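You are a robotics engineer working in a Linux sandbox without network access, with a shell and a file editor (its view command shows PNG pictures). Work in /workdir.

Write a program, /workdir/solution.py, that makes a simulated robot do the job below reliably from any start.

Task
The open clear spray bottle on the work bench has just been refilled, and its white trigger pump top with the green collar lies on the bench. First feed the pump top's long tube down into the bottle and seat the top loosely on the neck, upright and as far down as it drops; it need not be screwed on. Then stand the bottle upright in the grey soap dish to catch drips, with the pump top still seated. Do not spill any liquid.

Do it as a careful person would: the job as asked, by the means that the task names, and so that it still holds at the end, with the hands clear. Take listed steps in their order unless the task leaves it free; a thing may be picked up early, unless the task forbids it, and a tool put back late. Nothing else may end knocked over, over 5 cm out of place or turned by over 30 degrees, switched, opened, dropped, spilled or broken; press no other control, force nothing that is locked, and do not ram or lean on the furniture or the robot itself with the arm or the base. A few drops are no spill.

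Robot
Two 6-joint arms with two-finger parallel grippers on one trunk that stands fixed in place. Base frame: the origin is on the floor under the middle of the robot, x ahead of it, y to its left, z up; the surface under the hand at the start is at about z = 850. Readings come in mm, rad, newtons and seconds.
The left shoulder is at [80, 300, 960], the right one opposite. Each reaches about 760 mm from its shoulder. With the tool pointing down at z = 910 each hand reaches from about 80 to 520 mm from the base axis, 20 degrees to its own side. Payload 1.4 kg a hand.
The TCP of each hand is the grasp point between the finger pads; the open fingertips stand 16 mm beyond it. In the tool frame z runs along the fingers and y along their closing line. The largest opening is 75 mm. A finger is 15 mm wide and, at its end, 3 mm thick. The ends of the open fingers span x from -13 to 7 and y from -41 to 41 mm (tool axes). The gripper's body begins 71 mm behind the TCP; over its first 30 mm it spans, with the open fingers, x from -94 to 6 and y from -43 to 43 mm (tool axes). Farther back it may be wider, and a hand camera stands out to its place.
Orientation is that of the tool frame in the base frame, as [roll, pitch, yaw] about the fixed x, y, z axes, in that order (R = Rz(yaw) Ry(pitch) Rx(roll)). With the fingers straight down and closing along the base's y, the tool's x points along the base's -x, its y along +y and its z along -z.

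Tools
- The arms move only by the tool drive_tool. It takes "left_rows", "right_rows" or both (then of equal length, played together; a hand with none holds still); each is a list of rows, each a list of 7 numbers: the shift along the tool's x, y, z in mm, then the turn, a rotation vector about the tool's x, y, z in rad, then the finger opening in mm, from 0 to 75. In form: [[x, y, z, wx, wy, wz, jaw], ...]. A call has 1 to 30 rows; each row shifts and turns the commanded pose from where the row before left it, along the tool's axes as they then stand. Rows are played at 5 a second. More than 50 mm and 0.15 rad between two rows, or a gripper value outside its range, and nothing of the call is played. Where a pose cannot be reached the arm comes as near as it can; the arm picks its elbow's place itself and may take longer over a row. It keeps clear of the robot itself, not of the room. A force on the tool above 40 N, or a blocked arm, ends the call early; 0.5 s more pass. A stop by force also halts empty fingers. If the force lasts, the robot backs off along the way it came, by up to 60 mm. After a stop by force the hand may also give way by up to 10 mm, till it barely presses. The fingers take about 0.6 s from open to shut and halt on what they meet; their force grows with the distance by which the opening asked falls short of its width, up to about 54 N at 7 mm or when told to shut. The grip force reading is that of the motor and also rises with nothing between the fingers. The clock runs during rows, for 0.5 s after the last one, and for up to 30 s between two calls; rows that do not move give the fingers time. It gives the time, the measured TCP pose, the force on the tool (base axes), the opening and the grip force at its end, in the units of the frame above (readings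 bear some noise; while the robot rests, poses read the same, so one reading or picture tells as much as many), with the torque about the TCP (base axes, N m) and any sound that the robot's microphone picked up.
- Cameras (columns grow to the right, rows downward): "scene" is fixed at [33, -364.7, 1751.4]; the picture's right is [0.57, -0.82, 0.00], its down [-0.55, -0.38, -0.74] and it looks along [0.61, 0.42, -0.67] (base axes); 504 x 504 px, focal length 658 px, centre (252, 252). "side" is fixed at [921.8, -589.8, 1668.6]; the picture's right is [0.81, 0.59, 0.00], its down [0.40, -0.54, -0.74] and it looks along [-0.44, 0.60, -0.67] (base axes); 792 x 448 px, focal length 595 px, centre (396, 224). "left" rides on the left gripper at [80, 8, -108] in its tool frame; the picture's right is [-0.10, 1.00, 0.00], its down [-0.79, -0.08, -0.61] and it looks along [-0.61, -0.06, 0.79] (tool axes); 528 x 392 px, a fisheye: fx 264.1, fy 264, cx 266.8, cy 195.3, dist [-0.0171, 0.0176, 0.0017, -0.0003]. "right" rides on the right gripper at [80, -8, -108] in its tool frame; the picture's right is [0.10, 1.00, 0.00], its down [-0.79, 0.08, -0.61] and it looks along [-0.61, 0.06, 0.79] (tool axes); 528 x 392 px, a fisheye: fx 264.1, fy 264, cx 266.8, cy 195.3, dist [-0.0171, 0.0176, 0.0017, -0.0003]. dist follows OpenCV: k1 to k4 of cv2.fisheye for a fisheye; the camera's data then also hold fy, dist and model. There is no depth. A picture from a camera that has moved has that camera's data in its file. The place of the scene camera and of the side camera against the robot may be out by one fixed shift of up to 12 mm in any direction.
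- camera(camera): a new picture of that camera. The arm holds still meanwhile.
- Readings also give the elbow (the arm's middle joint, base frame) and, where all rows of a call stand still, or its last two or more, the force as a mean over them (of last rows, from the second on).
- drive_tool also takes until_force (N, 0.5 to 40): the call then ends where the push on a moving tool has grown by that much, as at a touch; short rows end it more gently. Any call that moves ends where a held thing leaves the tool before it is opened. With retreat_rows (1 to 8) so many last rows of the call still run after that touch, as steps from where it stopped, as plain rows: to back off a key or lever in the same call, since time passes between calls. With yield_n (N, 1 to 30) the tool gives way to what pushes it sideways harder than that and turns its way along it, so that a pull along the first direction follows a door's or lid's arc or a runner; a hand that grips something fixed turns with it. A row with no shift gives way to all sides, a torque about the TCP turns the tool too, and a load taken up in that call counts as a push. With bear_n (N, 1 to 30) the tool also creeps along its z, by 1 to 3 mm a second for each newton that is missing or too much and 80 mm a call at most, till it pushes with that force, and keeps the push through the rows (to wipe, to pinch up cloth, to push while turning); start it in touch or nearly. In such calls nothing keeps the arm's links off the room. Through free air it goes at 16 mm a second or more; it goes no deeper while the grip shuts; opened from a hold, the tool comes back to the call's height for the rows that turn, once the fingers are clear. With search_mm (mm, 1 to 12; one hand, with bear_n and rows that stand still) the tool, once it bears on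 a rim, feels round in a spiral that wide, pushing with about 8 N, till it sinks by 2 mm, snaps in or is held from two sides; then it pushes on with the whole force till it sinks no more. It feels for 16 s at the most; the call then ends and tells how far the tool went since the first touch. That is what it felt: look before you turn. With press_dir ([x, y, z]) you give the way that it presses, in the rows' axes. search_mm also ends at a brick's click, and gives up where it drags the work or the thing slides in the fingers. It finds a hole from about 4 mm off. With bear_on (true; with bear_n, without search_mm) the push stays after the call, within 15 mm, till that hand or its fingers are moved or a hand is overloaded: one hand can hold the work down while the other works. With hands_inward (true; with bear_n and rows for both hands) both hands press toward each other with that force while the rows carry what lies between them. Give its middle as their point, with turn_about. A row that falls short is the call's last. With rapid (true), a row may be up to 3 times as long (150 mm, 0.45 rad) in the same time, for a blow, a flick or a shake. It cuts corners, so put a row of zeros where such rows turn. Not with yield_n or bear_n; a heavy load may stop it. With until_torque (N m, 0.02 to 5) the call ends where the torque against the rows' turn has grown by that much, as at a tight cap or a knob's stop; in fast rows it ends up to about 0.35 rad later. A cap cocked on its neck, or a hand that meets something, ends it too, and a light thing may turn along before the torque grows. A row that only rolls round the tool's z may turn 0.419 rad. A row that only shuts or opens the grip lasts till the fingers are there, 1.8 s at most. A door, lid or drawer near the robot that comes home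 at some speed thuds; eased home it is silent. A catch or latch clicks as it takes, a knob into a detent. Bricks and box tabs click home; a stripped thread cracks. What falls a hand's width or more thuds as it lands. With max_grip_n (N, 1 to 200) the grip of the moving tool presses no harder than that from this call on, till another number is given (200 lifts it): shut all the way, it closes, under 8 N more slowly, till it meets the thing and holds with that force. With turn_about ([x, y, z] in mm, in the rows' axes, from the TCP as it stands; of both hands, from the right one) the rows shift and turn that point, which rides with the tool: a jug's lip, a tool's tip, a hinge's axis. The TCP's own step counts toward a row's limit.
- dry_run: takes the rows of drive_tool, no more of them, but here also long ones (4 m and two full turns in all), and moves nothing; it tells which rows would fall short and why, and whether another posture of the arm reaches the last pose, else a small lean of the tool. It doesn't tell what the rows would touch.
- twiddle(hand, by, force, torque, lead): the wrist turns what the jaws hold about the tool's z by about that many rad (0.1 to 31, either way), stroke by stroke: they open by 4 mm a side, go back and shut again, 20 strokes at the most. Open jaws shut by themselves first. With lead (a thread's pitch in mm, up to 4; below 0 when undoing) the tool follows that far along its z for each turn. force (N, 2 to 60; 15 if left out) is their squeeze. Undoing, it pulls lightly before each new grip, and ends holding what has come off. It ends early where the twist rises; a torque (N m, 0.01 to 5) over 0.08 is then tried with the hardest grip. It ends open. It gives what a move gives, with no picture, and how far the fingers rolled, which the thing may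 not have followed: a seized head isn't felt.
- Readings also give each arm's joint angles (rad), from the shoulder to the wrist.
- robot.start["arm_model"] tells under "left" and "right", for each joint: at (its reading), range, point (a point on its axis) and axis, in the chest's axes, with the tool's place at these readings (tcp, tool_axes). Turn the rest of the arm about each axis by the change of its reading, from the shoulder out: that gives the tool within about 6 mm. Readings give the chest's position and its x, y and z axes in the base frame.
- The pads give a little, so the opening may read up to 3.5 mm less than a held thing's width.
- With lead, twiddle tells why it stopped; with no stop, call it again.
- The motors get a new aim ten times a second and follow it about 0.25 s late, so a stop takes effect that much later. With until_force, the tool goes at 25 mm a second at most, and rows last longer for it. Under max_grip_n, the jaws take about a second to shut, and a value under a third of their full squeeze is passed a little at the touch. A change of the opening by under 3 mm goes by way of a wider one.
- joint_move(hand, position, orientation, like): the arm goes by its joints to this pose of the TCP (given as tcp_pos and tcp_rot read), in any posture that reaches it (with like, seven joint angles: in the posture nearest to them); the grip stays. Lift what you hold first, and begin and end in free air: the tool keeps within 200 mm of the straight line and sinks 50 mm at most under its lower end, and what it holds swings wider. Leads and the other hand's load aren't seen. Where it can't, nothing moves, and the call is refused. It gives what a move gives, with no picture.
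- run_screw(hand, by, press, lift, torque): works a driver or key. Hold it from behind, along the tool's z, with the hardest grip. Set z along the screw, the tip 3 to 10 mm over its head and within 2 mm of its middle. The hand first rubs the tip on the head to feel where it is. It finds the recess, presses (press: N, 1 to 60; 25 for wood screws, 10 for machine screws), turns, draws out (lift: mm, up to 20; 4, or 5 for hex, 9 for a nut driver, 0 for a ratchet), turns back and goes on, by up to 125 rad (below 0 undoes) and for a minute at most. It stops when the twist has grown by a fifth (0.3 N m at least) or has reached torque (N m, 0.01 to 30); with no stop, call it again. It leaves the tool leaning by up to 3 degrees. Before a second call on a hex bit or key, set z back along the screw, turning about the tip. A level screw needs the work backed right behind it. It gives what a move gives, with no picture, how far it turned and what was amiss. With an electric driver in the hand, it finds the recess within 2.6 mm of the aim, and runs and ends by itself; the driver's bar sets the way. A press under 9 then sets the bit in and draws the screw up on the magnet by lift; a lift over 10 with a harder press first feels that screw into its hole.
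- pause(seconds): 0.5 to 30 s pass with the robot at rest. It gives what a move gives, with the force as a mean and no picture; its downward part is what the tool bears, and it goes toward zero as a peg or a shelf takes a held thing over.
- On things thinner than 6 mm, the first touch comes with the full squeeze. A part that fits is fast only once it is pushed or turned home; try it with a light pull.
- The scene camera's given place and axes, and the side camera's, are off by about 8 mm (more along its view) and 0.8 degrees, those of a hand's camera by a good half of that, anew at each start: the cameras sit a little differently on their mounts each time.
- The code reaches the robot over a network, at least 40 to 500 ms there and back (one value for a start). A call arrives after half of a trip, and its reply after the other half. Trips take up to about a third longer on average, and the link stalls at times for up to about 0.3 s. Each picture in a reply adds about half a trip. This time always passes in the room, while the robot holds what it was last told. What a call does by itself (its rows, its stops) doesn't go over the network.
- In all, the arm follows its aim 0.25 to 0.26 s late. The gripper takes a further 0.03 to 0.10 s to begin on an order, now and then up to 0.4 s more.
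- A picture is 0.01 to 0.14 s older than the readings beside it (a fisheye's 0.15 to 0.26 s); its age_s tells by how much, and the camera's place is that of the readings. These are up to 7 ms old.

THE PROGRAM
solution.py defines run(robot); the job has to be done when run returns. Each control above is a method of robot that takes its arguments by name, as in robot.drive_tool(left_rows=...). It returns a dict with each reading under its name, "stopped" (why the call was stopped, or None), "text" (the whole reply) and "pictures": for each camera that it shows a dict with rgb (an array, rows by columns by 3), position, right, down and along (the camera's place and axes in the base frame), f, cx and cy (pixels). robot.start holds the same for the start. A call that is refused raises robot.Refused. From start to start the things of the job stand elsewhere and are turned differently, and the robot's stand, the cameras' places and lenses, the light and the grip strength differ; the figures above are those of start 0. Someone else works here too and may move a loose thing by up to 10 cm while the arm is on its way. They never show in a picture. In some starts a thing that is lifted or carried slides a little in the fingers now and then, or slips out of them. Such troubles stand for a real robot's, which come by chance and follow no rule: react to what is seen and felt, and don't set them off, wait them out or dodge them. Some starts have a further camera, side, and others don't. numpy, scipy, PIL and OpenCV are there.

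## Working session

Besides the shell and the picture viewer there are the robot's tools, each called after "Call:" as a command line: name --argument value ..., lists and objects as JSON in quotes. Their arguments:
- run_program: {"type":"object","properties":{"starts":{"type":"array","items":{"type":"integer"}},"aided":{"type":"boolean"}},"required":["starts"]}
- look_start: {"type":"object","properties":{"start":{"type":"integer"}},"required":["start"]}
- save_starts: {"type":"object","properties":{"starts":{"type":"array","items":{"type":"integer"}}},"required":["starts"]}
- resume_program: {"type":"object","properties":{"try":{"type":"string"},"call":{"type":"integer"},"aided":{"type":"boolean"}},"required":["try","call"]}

Start 0 reads:
clock: 0.0
left_tcp_pos: [398.6, 301.3, 884.6]
left_tcp_rot: [3.135, 0.005, 3.136]
left_force: [-1.3, 0.8, 0.5]
left_ft_torque: [0.03, -0.03, -0.05]
left_finger_gap: 75.1
left_grip_force: 0.0
left_joint angles: [0.0, 0.468, 0.0, 1.627, 1.042, 1.578, -0.005]
left_elbow: [199.0, 299.8, 1195.8]
right_tcp_pos: [398.0, -302.1, 884.4]
right_tcp_rot: [-3.136, 0.004, -3.14]
right_force: [-0.1, -0.4, -0.4]
right_ft_torque: [0.02, -0.03, 0.0]
right_finger_gap: 75.1
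right_grip_force: 0.1
right_joint angles: [-0.003, 0.468, 0.0, 1.628, 1.044, 1.576, -0.005]
right_elbow: [199.2, -299.8, 1196.3]
chest position: [-0.0, -0.1, 960.3]
chest axes: [[1.0, 0.0, 0.0], [0.0, 1.0, 0.0], [0.0, 0.0, 1.0]]
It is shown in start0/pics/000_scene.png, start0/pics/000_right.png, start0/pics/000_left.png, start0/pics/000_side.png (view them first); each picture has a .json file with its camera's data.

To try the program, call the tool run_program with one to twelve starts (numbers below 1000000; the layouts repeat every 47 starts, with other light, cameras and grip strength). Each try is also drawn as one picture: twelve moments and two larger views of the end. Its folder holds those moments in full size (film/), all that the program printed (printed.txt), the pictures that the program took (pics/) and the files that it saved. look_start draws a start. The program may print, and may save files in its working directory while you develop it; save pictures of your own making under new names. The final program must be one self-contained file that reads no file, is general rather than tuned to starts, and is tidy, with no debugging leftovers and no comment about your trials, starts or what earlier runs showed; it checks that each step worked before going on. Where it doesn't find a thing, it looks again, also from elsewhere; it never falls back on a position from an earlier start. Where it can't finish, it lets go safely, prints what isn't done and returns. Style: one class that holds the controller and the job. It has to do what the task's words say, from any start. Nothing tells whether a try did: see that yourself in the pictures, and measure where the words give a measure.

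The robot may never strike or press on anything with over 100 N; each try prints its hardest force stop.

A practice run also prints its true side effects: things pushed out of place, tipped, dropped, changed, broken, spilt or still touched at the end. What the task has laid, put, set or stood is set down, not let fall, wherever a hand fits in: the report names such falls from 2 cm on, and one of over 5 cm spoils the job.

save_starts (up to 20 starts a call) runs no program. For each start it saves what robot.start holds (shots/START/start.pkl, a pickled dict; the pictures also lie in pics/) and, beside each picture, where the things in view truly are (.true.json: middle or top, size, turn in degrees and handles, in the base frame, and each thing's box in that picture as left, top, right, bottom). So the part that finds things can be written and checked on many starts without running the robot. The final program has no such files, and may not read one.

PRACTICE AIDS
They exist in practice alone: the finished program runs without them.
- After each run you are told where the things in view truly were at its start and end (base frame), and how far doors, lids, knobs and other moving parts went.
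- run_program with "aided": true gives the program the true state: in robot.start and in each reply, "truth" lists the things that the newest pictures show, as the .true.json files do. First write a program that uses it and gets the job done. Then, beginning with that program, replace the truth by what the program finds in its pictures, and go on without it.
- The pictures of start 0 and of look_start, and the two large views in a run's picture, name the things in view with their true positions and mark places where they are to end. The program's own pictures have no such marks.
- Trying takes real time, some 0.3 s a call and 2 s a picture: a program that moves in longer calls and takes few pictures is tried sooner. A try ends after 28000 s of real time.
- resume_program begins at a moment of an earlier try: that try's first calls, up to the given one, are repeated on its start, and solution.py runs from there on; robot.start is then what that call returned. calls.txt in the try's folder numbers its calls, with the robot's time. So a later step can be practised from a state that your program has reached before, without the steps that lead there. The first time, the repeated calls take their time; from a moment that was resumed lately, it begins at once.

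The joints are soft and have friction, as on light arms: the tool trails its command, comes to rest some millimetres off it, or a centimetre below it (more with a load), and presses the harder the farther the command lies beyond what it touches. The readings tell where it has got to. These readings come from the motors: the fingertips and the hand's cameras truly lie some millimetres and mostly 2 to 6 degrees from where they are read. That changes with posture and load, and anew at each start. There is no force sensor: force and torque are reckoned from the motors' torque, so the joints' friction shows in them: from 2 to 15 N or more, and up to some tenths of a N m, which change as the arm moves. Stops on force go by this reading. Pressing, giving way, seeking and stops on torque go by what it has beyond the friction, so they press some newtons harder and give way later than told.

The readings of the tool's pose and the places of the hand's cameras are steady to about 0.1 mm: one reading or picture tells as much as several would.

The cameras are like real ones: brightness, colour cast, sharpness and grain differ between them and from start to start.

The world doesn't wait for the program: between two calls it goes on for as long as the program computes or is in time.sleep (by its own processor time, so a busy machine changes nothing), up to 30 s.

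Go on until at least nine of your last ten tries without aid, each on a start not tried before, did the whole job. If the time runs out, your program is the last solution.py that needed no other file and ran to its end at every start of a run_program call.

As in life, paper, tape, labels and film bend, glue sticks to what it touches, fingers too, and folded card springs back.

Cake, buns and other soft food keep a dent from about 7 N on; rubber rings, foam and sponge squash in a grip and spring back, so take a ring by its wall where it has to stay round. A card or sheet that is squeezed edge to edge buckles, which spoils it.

```bash
cd /workdir; ls -laR . | head -50; cat start0/pics/*.json; nproc; free -g; python3 -c "import cv2, numpy, scipy; print(cv2.__version__, numpy.__version__, scipy.__version__)"; pip list 2>/dev/null
```

```text
.:
total 16
drwxr-xr-x  4 agent agent 4096 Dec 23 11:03 .
drwxr-xr-x 22 root  root  4096 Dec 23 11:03 ..
drwxr-xr-x  2 agent agent 4096 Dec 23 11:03 pics
drwxr-xr-x  3 agent agent 4096 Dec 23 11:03 start0

./pics:
total 8
drwxr-xr-x 2 agent agent 4096 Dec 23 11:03 .
drwxr-xr-x 4 agent agent 4096 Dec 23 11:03 ..

./start0:
total 12
drwxr-xr-x 3 agent agent 4096 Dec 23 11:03 .
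drwxr-xr-x 4 agent agent 4096 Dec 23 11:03 ..
drwxr-xr-x 2 agent agent 4096 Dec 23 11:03 pics

./start0/pics:
total 1352
drwxr-xr-x 2 agent agent   4096 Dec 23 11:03 .
drwxr-xr-x 3 agent agent   4096 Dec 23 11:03 ..
-rw-r--r-- 1 agent agent    273 Jan  1  1970 000_left.json
-rw-r--r-- 1 agent agent 313274 Jan  1  1970 000_left.png
-rw-r--r-- 1 agent agent    274 Jan  1  1970 000_right.json
-rw-r--r-- 1 agent agent 280714 Jan  1  1970 000_right.png
-rw-r--r-- 1 agent agent    195 Jan  1  1970 000_scene.json
-rw-r--r-- 1 agent agent 306971 Jan  1  1970 000_scene.png
-rw-r--r-- 1 agent agent    195 Jan  1  1970 000_side.json
-rw-r--r-- 1 agent agent 452455 Jan  1  1970 000_side.png
{"position": [318.7, 309.2, 991.4], "right": [0.1017, 0.9948, 0.0078], "down": [0.7833, -0.0849, 0.6159], "along": [0.6133, -0.0565, -0.7878], "f": 264.1, "cx": 266.8, "cy": 195.3, "fy": 264.0, "dist": [-0.0171, 0.0176, 0.0017, -0.0003], "model": "fisheye", "age_s": 0.239}{"position": [316.7, -309.6, 991.9], "right": [-0.1007, 0.9949, -0.0065], "down": [0.7852, 0.0835, 0.6135], "along": [0.6109, 0.0566, -0.7896], "f": 264.1, "cx": 266.8, "cy": 195.3, "fy": 264.0, "dist": [-0.0171, 0.0176, 0.0017, -0.0003], "model": "fisheye", "age_s": 0.228}{"position": [33.0, -364.7, 1751.4], "right": [0.5699, -0.8217, 0.0], "down": [-0.5518, -0.3827, -0.741], "along": [0.6089, 0.4223, -0.6715], "f": 658.1, "cx": 252.0, "cy": 252.0, "age_s": 0.092}{"position": [921.8, -589.8, 1668.6], "right": [0.8091, 0.5877, 0.0], "down": [0.395, -0.5438, -0.7405], "along": [-0.4352, 0.5991, -0.6721], "f": 595.0, "cx": 396.0, "cy": 224.0, "age_s": 0.107}2
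               total        used        free      shared  buff/cache   available
Mem:               3           0           3           0           0           3
Swap:              0           0           0
4.12.0 2.3.5 1.16.1
```

View /workdir/start0/pics/000_scene.png

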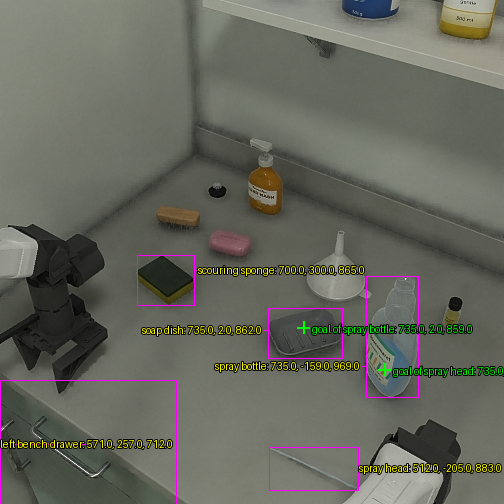

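View /workdir/start0/pics/000_side.png

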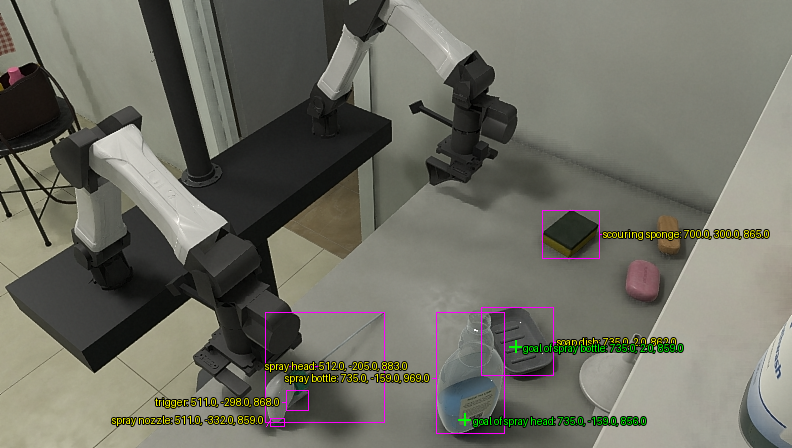

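View /workdir/start0/pics/000_left.png

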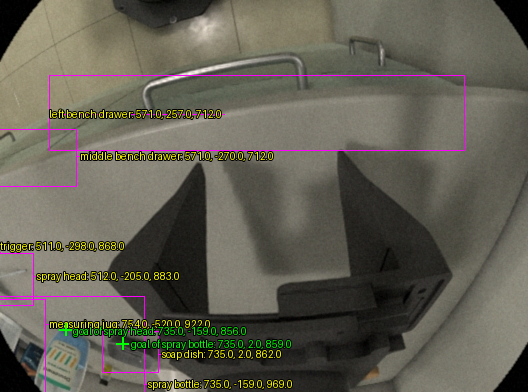

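View /workdir/start0/pics/000_right.png

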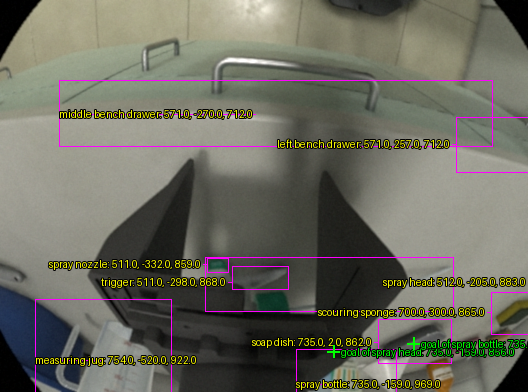

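Call:
save_starts --starts '[0,1,2,3,4,5,6,7,8,9,10,11,12,13,14,15,16,17,18,19]'

```text
shots/0: start.pkl, pics/000_scene.true.json, pics/000_right.true.json, pics/000_left.true.json, pics/000_side.true.json
shots/1: start.pkl, pics/000_scene.true.json, pics/000_right.true.json, pics/000_left.true.json, pics/000_side.true.json
shots/2: start.pkl, pics/000_scene.true.json, pics/000_right.true.json, pics/000_left.true.json, pics/000_side.true.json
shots/3: start.pkl, pics/000_scene.true.json, pics/000_right.true.json, pics/000_left.true.json, pics/000_side.true.json
start 4: the simulator could not run this start; take another
shots/5: start.pkl, pics/000_scene.true.json, pics/000_right.true.json, pics/000_left.true.json, pics/000_side.true.json
shots/6: start.pkl, pics/000_scene.true.json, pics/000_right.true.json, pics/000_left.true.json, pics/000_side.true.json
shots/7: start.pkl, pics/000_scene.true.json, pics/000_right.true.json, pics/000_left.true.json, pics/000_side.true.json
shots/8: start.pkl, pics/000_scene.true.json, pics/000_right.true.json, pics/000_left.true.json, pics/000_side.true.json
shots/9: start.pkl, pics/000_scene.true.json, pics/000_right.true.json, pics/000_left.true.json, pics/000_side.true.json
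shots/10: start.pkl, pics/000_scene.true.json, pics/000_right.true.json, pics/000_left.true.json, pics/000_side.true.json
shots/11: start.pkl, pics/000_scene.true.json, pics/000_right.true.json, pics/000_left.true.json, pics/000_side.true.json
shots/12: start.pkl, pics/000_scene.true.json, pics/000_right.true.json, pics/000_left.true.json, pics/000_side.true.json
shots/13: start.pkl, pics/000_scene.true.json, pics/000_right.true.json, pics/000_left.true.json, pics/000_side.true.json
shots/14: start.pkl, pics/000_scene.true.json, pics/000_right.true.json, pics/000_left.true.json, pics/000_side.true.json
start 15: the simulator could not run this start; take another
shots/16: start.pkl, pics/000_scene.true.json, pics/000_right.true.json, pics/000_left.true.json, pics/000_side.true.json
shots/17: start.pkl, pics/000_scene.true.json, pics/000_right.true.json, pics/000_left.true.json, pics/000_side.true.json
shots/18: start.pkl, pics/000_scene.true.json, pics/000_right.true.json, pics/000_left.true.json, pics/000_side.true.json
shots/19: start.pkl, pics/000_scene.true.json, pics/000_right.true.json, pics/000_left.true.json, pics/000_side.true.json
```

```bash
cd /workdir; ls shots/0 shots/0/pics shots/1/pics; cat shots/0/pics/000_scene.true.json; echo; cat shots/0/pics/000_side.true.json; echo; python3 -c "
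import pickle,pprint
d=pickle.load(open('shots/0/start.pkl','rb'))
for k,v in d.items():
    if k=='pictures':
        for c,p in v.items(): print(c,{a:(b if a!='rgb' else b.shape) for a,b in p.items()})
    else: print(k); pprint.pprint(v,width=200)
"
```

```text
shots/0:
pics
start.pkl

shots/0/pics:
000_left.json
000_left.png
000_left.true.json
000_right.json
000_right.png
000_right.true.json
000_scene.json
000_scene.png
000_scene.true.json
000_side.json
000_side.png
000_side.true.json

shots/1/pics:
000_left.json
000_left.png
000_left.true.json
000_right.json
000_right.png
000_right.true.json
000_scene.json
000_scene.png
000_scene.true.json
000_side.json
000_side.png
000_side.true.json
{"time_s": 0.0, "things": [{"name": "spray head", "centre": [512.0, -205.0, 883.0], "size": [81.0, 34.0, 275.0], "yaw": -91.0, "tilt": 79, "foot_top_z": [818.0, 949.0], "box": [269, 447, 358, 490]}, {"name": "spray bottle", "centre": [735.0, -159.0, 969.0], "size": [95.0, 53.0, 238.0], "yaw": -121.0, "tilt": 0, "foot_top_z": [850.0, 1088.0], "box": [366, 276, 418, 397]}, {"name": "soap dish", "centre": [735.0, 2.0, 862.0], "size": [125.0, 90.0, 24.0], "yaw": 143.0, "tilt": 0, "foot_top_z": [850.0, 874.0], "box": [268, 308, 342, 358]}, {"name": "trigger", "centre": [511.0, -298.0, 868.0], "handles": [[511.0, -283.0, 858.0]], "moves": "turns", "axis": [1.0, -0.01, 0.0], "pivot": [511.0, -321.0, 875.0], "now": -0.0, "shut_open": [0.0, 19.0]}, {"name": "spray nozzle", "centre": [511.0, -332.0, 859.0], "handles": [[511.0, -332.0, 858.0]], "moves": "turns", "axis": [0.0, -0.19, -0.98], "pivot": [511.0, -331.0, 866.0], "now": 90.0, "shut_open": [0.0, 90.0]}, {"name": "middle bench drawer", "centre": [571.0, -270.0, 712.0], "handles": [[356.0, -270.0, 740.0]], "moves": "slides", "axis": [-1.0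, 0.0, 0.0], "now": 0.0, "shut_open": [0.0, 340.0]}, {"name": "left bench drawer", "centre": [571.0, 257.0, 712.0], "handles": [[356.0, 257.0, 740.0]], "moves": "slides", "axis": [-1.0, 0.0, 0.0], "now": 0.0, "shut_open": [0.0, 340.0], "box": [0, 380, 176, 504]}, {"name": "scouring sponge", "centre": [700.0, 300.0, 865.0], "corners": [[740.0, 341.0, 866.0], [677.0, 352.0, 864.0], [660.0, 259.0, 866.0], [723.0, 248.0, 864.0]], "top_z": 880.0, "box": [137, 255, 194, 305]}, {"name": "measuring jug", "centre": [754.0, -520.0, 922.0], "size": [173.0, 120.0, 145.0], "yaw": -120.0, "tilt": 0, "foot_top_z": [850.0, 995.0], "handles": [[713.0, -589.0, 930.0]]}]}
{"time_s": 0.0, "things": [{"name": "spray head", "centre": [512.0, -205.0, 883.0], "size": [81.0, 34.0, 275.0], "yaw": -91.0, "tilt": 79, "foot_top_z": [818.0, 949.0], "box": [265, 312, 384, 422]}, {"name": "spray bottle", "centre": [735.0, -159.0, 969.0], "size": [95.0, 53.0, 238.0], "yaw": -121.0, "tilt": 0, "foot_top_z": [850.0, 1088.0], "box": [436, 312, 504, 433]}, {"name": "soap dish", "centre": [735.0, 2.0, 862.0], "size": [125.0, 90.0, 24.0], "yaw": 143.0, "tilt": 0, "foot_top_z": [850.0, 874.0], "box": [481, 307, 553, 375]}, {"name": "trigger", "centre": [511.0, -298.0, 868.0], "handles": [[511.0, -283.0, 858.0]], "moves": "turns", "axis": [1.0, -0.01, 0.0], "pivot": [511.0, -321.0, 875.0], "now": -0.0, "shut_open": [0.0, 19.0], "box": [286, 390, 308, 410]}, {"name": "spray nozzle", "centre": [511.0, -332.0, 859.0], "handles": [[511.0, -332.0, 858.0]], "moves": "turns", "axis": [0.0, -0.19, -0.98], "pivot": [511.0, -331.0, 866.0], "now": 90.0, "shut_open": [0.0, 90.0], "box": [270, 418, 284, 426]}, {"name": "middle bench drawer", "centre": [571.0, -270.0, 712.0], "handles": [[356.0, -270.0, 740.0]], "moves": "slides",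 "axis": [-1.0, 0.0, 0.0], "now": 0.0, "shut_open": [0.0, 340.0]}, {"name": "left bench drawer", "centre": [571.0, 257.0, 712.0], "handles": [[356.0, 257.0, 740.0]], "moves": "slides", "axis": [-1.0, 0.0, 0.0], "now": 0.0, "shut_open": [0.0, 340.0]}, {"name": "scouring sponge", "centre": [700.0, 300.0, 865.0], "corners": [[740.0, 341.0, 866.0], [677.0, 352.0, 864.0], [660.0, 259.0, 866.0], [723.0, 248.0, 864.0]], "top_z": 880.0, "box": [542, 210, 599, 258]}, {"name": "measuring jug", "centre": [754.0, -520.0, 922.0], "size": [173.0, 120.0, 145.0], "yaw": -120.0, "tilt": 0, "foot_top_z": [850.0, 995.0], "handles": [[713.0, -589.0, 930.0]]}]}
stopped
None
text
('clock: 0.0\n'
 'left_tcp_pos: [398.6, 301.3, 884.6]\n'
 'left_tcp_rot: [3.135, 0.005, 3.136]\n'
 'left_force: [-1.3, 0.8, 0.5]\n'
 'left_ft_torque: [0.03, -0.03, -0.05]\n'
 'left_finger_gap: 75.1\n'
 'left_grip_force: 0.0\n'
 'left_joint angles: [0.0, 0.468, 0.0, 1.627, 1.042, 1.578, -0.005]\n'
 'left_elbow: [199.0, 299.8, 1195.8]\n'
 'right_tcp_pos: [398.0, -302.1, 884.4]\n'
 'right_tcp_rot: [-3.136, 0.004, -3.14]\n'
 'right_force: [-0.1, -0.4, -0.4]\n'
 'right_ft_torque: [0.02, -0.03, 0.0]\n'
 'right_finger_gap: 75.1\n'
 'right_grip_force: 0.1\n'
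 'right_joint angles: [-0.003, 0.468, 0.0, 1.628, 1.044, 1.576, -0.005]\n'
 'right_elbow: [199.2, -299.8, 1196.3]\n'
 'chest position: [-0.0, -0.1, 960.3]\n'
 'chest axes: [[1.0, 0.0, 0.0], [0.0, 1.0, 0.0], [0.0, 0.0, 1.0]]')
clock
0.0
left_tcp_pos
[398.6, 301.3, 884.6]
left_tcp_rot
[3.135, 0.005, 3.136]
left_force
[-1.3, 0.8, 0.5]
left_ft_torque
[0.03, -0.03, -0.05]
left_finger_gap
75.1
left_grip_force
0.0
left_joint angles
[0.0, 0.468, 0.0, 1.627, 1.042, 1.578, -0.005]
left_elbow
[199.0, 299.8, 1195.8]
right_tcp_pos
[398.0, -302.1, 884.4]
right_tcp_rot
[-3.136, 0.004, -3.14]
right_force
[-0.1, -0.4, -0.4]
right_ft_torque
[0.02, -0.03, 0.0]
right_finger_gap
75.1
right_grip_force
0.1
right_joint angles
[-0.003, 0.468, 0.0, 1.628, 1.044, 1.576, -0.005]
right_elbow
[199.2, -299.8, 1196.3]
chest position
[-0.0, -0.1, 960.3]
chest axes
[[1.0, 0.0, 0.0], [0.0, 1.0, 0.0], [0.0, 0.0, 1.0]]
scene {'position': array([  33. , -364.7, 1751.4]), 'right': array([ 0.5699, -0.8217,  0.    ]), 'down': array([-0.5518, -0.3827, -0.741 ]), 'along': array([ 0.6089,  0.4223, -0.6715]), 'f': 658.1, 'cx': 252.0, 'cy': 252.0, 'age_s': 0.092, 'rgb': (504, 504, 3)}
right {'position': array([ 316.7, -309.6,  991.9]), 'right': array([-0.1007,  0.9949, -0.0065]), 'down': array([0.7852, 0.0835, 0.6135]), 'along': array([ 0.6109,  0.0566, -0.7896]), 'f': 264.1, 'cx': 266.8, 'cy': 195.3, 'fy': 264.0, 'dist': array([-0.0171,  0.0176,  0.0017, -0.0003]), 'model': 'fisheye', 'age_s': 0.228, 'rgb': (392, 528, 3)}
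left {'position': array([318.7, 309.2, 991.4]), 'right': array([0.1017, 0.9948, 0.0078]), 'down': array([ 0.7833, -0.0849,  0.6159]), 'along': array([ 0.6133, -0.0565, -0.7878]), 'f': 264.1, 'cx': 266.8, 'cy': 195.3, 'fy': 264.0, 'dist': array([-0.0171,  0.0176,  0.0017, -0.0003]), 'model': 'fisheye', 'age_s': 0.239, 'rgb': (392, 528, 3)}
side {'position': array([ 921.8, -589.8, 1668.6]), 'right': array([0.8091, 0.5877, 0.    ]), 'down': array([ 0.395 , -0.5438, -0.7405]), 'along': array([-0.4352,  0.5991, -0.6721]), 'f': 595.0, 'cx': 396.0, 'cy': 224.0, 'age_s': 0.107, 'rgb': (448, 792, 3)}
arm_model
{'left': {'at': [0.00017, 0.46757, 0.0, 1.62665, 1.04126, 1.57865, -0.00541],
          'axis': [[0.0, 0.0, -1.0], [0.0001, 1.0, 0.0], [0.0, 0.0, 0.0], [0.0001, 1.0, 0.0], [0.0001, 1.0, 0.0], [1.0, -0.0001, 0.0061], [-0.0061, -0.0078, 1.0]],
          'point': [[60.0, 300.0, -40.9], [80.0, 300.0, 0.0], [80.0, 300.0, 0.0], [199.0, 300.0, 235.7], [441.2, 299.9, 165.1], [481.1, 299.9, 91.4], [441.8, 300.2, 55.9]],
          'range': [[-2.58309, 3.01942], [-1.53589, 2.05949], [0.0, 0.0], [0.03491, 3.05433], [-1.53589, 1.53589], [0.03491, 3.10669], [-2.05949, 2.05949]],
          'slides': [False, False, False, False, False, False, False],
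          'tcp': [398.6, 301.5, -75.4],
          'tool_axes': [[-1.0, 0.0055, -0.006], [0.0054, 1.0, 0.0079], [0.0061, 0.0078, -1.0]]},
 'right': {'at': [-0.00262, 0.46792, 0.0, 1.62787, 1.04301, 1.57673, -0.00471],
           'axis': [[0.0, 0.0, 1.0], [0.0026, 1.0, 0.0], [0.0, 0.0, 0.0], [0.0026, 1.0, 0.0], [0.0026, 1.0, 0.0], [-1.0, 0.0026, -0.0028], [0.0028, -0.006, -1.0]],
           'point': [[60.0, -300.0, -40.9], [80.0, -300.0, 0.0], [80.0, -300.0, 0.0], [199.1, -300.3, 235.6], [441.1, -301.0, 164.8], [480.8, -301.1, 90.9], [441.4, -301.2, 55.5]],
           'range': [[-2.58309, 3.01942], [-1.53589, 2.05949], [0.0, 0.0], [0.03491, 3.05433], [-1.53589, 1.53589], [0.03491, 3.10669], [-2.05949, 2.05949]],
           'slides': [False, False, False, False, False, False, False],
           'tcp': [397.8, -302.1, -75.7],
           'tool_axes': [[-1.0, -0.002, -0.0028], [-0.002, 1.0, -0.006], [0.0028, -0.006, -1.0]]}}
```

Call:
save_starts --starts '[20,21,22,23,24,25,26,27,28,29,30,31,32,33,34,35,36,37,38,39]'

```text
shots/20: start.pkl, pics/000_scene.true.json, pics/000_right.true.json, pics/000_left.true.json, pics/000_side.true.json
shots/21: start.pkl, pics/000_scene.true.json, pics/000_right.true.json, pics/000_left.true.json, pics/000_side.true.json
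shots/22: start.pkl, pics/000_scene.true.json, pics/000_right.true.json, pics/000_left.true.json, pics/000_side.true.json
shots/23: start.pkl, pics/000_scene.true.json, pics/000_right.true.json, pics/000_left.true.json, pics/000_side.true.json
shots/24: start.pkl, pics/000_scene.true.json, pics/000_right.true.json, pics/000_left.true.json, pics/000_side.true.json
shots/25: start.pkl, pics/000_scene.true.json, pics/000_right.true.json, pics/000_left.true.json, pics/000_side.true.json
shots/26: start.pkl, pics/000_scene.true.json, pics/000_right.true.json, pics/000_left.true.json, pics/000_side.true.json
shots/27: start.pkl, pics/000_scene.true.json, pics/000_right.true.json, pics/000_left.true.json, pics/000_side.true.json
shots/28: start.pkl, pics/000_scene.true.json, pics/000_right.true.json, pics/000_left.true.json, pics/000_side.true.json
shots/29: start.pkl, pics/000_scene.true.json, pics/000_right.true.json, pics/000_left.true.json, pics/000_side.true.json
start 30: the simulator could not run this start; take another
shots/31: start.pkl, pics/000_scene.true.json, pics/000_right.true.json, pics/000_left.true.json, pics/000_side.true.json
shots/32: start.pkl, pics/000_scene.true.json, pics/000_right.true.json, pics/000_left.true.json, pics/000_side.true.json
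shots/33: start.pkl, pics/000_scene.true.json, pics/000_right.true.json, pics/000_left.true.json, pics/000_side.true.json
shots/34: start.pkl, pics/000_scene.true.json, pics/000_right.true.json, pics/000_left.true.json, pics/000_side.true.json
shots/35: start.pkl, pics/000_scene.true.json, pics/000_right.true.json, pics/000_left.true.json, pics/000_side.true.json
shots/36: start.pkl, pics/000_scene.true.json, pics/000_right.true.json, pics/000_left.true.json, pics/000_side.true.json
shots/37: start.pkl, pics/000_scene.true.json, pics/000_right.true.json, pics/000_left.true.json, pics/000_side.true.json
shots/38: start.pkl, pics/000_scene.true.json, pics/000_right.true.json, pics/000_left.true.json, pics/000_side.true.json
shots/39: start.pkl, pics/000_scene.true.json, pics/000_right.true.json, pics/000_left.true.json, pics/000_side.true.json
```

Call:
save_starts --starts '[40,41,42,43,44,45,46,47,48,49,50,51,52,53,54,55,56,57,58,62]'

```text
shots/40: start.pkl, pics/000_scene.true.json, pics/000_right.true.json, pics/000_left.true.json, pics/000_side.true.json
shots/41: start.pkl, pics/000_scene.true.json, pics/000_right.true.json, pics/000_left.true.json, pics/000_side.true.json
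shots/42: start.pkl, pics/000_scene.true.json, pics/000_right.true.json, pics/000_left.true.json, pics/000_side.true.json
shots/43: start.pkl, pics/000_scene.true.json, pics/000_right.true.json, pics/000_left.true.json, pics/000_side.true.json
start 44: the simulator could not run this start; take another
shots/45: start.pkl, pics/000_scene.true.json, pics/000_right.true.json, pics/000_left.true.json, pics/000_side.true.json
shots/46: start.pkl, pics/000_scene.true.json, pics/000_right.true.json, pics/000_left.true.json, pics/000_side.true.json
shots/47: start.pkl, pics/000_scene.true.json, pics/000_right.true.json, pics/000_left.true.json, pics/000_side.true.json
shots/48: start.pkl, pics/000_scene.true.json, pics/000_right.true.json, pics/000_left.true.json, pics/000_side.true.json
shots/49: start.pkl, pics/000_scene.true.json, pics/000_right.true.json, pics/000_left.true.json, pics/000_side.true.json
shots/50: start.pkl, pics/000_scene.true.json, pics/000_right.true.json, pics/000_left.true.json, pics/000_side.true.json
start 51: the simulator could not run this start; take another
shots/52: start.pkl, pics/000_scene.true.json, pics/000_right.true.json, pics/000_left.true.json, pics/000_side.true.json
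shots/53: start.pkl, pics/000_scene.true.json, pics/000_right.true.json, pics/000_left.true.json, pics/000_side.true.json
shots/54: start.pkl, pics/000_scene.true.json, pics/000_right.true.json, pics/000_left.true.json, pics/000_side.true.json
shots/55: start.pkl, pics/000_scene.true.json, pics/000_right.true.json, pics/000_left.true.json, pics/000_side.true.json
shots/56: start.pkl, pics/000_scene.true.json, pics/000_right.true.json, pics/000_left.true.json, pics/000_side.true.json
shots/57: start.pkl, pics/000_scene.true.json, pics/000_right.true.json, pics/000_left.true.json, pics/000_side.true.json
shots/58: start.pkl, pics/000_scene.true.json, pics/000_right.true.json, pics/000_left.true.json, pics/000_side.true.json
start 62: the simulator could not run this start; take another
```

```bash
cd /workdir; mkdir -p dev; cat > dev/common.py <<'E'
import pickle, json, glob, os, numpy as np, cv2
def starts(): return sorted(int(os.path.basename(p)) for p in glob.glob('/workdir/shots/*') if os.path.exists(p+'/start.pkl'))
def load(s): return pickle.load(open(f'/workdir/shots/{s}/start.pkl','rb'))
def truth(s,cam='scene'): return {t['name']:t for t in json.load(open(f'/workdir/shots/{s}/pics/000_{cam}.true.json'))['things']}
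def sheet(ims,n,path):
    h=max(i.shape[0] for i in ims); w=max(i.shape[1] for i in ims)
    rows=(len(ims)+n-1)//n
    o=np.zeros((rows*h,n*w,3),np.uint8)
    for k,i in enumerate(ims):
        if i.ndim==2: i=np.dstack([i]*3)
        o[k//n*h:k//n*h+i.shape[0],k%n*w:k%n*w+i.shape[1]]=i
    cv2.imwrite(path,o[...,::-1])
E
cd dev; python3 -c "
from common import *
for s in starts():
    d=load(s); t=truth(s)
    h,b,di=t['spray head'],t['spray bottle'],t['soap dish']
    print(s,'side' in d['pictures'],'H',h['centre'],h['size'],h['yaw'],h['tilt'],'noz',t['spray nozzle']['centre'],'B',b['centre'],b['size'],b['yaw'],'D',di['centre'],di['size'],di['yaw'])
for s in starts():
    d=load(s); t=truth(s)
    p=d['pictures']
    print(s,d['left_tcp_pos'],d['right_tcp_pos'],d['chest position'],p['scene']['position'],p['scene']['along'],p['scene']['f'],p['side']['position'] if 'side' in p else None,[ (k,v['centre']) for k,v in t.items() if k in('measuring jug','scouring sponge','middle bench drawer')], len(t))
"
```

```text
0 True H [512.0, -205.0, 883.0] [81.0, 34.0, 275.0] -91.0 79 noz [511.0, -332.0, 859.0] B [735.0, -159.0, 969.0] [95.0, 53.0, 238.0] -121.0 D [735.0, 2.0, 862.0] [125.0, 90.0, 24.0] 143.0
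1 True H [442.0, -155.0, 883.0] [81.0, 34.0, 275.0] -91.0 79 noz [441.0, -282.0, 859.0] B [642.0, -220.0, 969.0] [95.0, 53.0, 238.0] -152.0 D [664.0, 85.0, 862.0] [125.0, 90.0, 24.0] -161.0
2 True H [437.0, -155.0, 883.0] [81.0, 34.0, 275.0] -91.0 79 noz [436.0, -282.0, 859.0] B [649.0, -130.0, 969.0] [95.0, 53.0, 238.0] 81.0 D [606.0, 39.0, 862.0] [125.0, 90.0, 24.0] -76.0
3 True H [487.0, -55.0, 883.0] [81.0, 34.0, 275.0] -91.0 79 noz [486.0, -182.0, 859.0] B [625.0, -91.0, 969.0] [95.0, 53.0, 238.0] -170.0 D [633.0, 68.0, 862.0] [125.0, 90.0, 24.0] -22.0
5 True H [515.0, -155.0, 883.0] [81.0, 34.0, 275.0] -91.0 79 noz [514.0, -282.0, 859.0] B [591.0, -196.0, 969.0] [95.0, 53.0, 238.0] -71.0 D [570.0, 83.0, 862.0] [125.0, 90.0, 24.0] 108.0
6 True H [499.0, -56.0, 883.0] [81.0, 34.0, 275.0] -91.0 79 noz [498.0, -183.0, 859.0] B [584.0, -107.0, 969.0] [95.0, 53.0, 238.0] -132.0 D [625.0, 131.0, 862.0] [125.0, 90.0, 24.0] -9.0
7 True H [549.0, -163.0, 883.0] [81.0, 34.0, 275.0] -91.0 79 noz [548.0, -290.0, 859.0] B [699.0, -133.0, 969.0] [95.0, 53.0, 238.0] 120.0 D [661.0, 36.0, 862.0] [125.0, 90.0, 24.0] 8.0
8 True H [499.0, -97.0, 883.0] [81.0, 34.0, 275.0] -91.0 79 noz [498.0, -224.0, 859.0] B [610.0, -149.0, 969.0] [95.0, 53.0, 238.0] 160.0 D [596.0, 113.0, 862.0] [125.0, 90.0, 24.0] -94.0
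9 True H [463.0, -55.0, 883.0] [81.0, 34.0, 275.0] -91.0 79 noz [462.0, -182.0, 859.0] B [677.0, -113.0, 969.0] [95.0, 53.0, 238.0] -21.0 D [580.0, 87.0, 862.0] [125.0, 90.0, 24.0] 143.0Traceback (most recent call last):
  File "<string>", line 6, in <module>
    print(s,'side' in d['pictures'],'H',h['centre'],h['size'],h['yaw'],h['tilt'],'noz',t['spray nozzle']['centre'],'B',b['centre'],b['size'],b['yaw'],'D',di['centre'],di['size'],di['yaw'])
                                                                                       ~^^^^^^^^^^^^^^^^
KeyError: 'spray nozzle'
```

```bash
cd /workdir/dev; python3 -c "
from common import *
S=starts()
def lab(s,c):
    i=load(s)['pictures'][c]['rgb'].copy(); cv2.putText(i,str(s),(5,20),0,0.7,(255,255,0),2); return i
sheet([lab(s,'scene') for s in S[:12]],4,'a.png')
sheet([lab(s,'side') for s in S[:9] if 'side' in load(s)['pictures']],3,'b.png')
"
```

```text
(no output)
```

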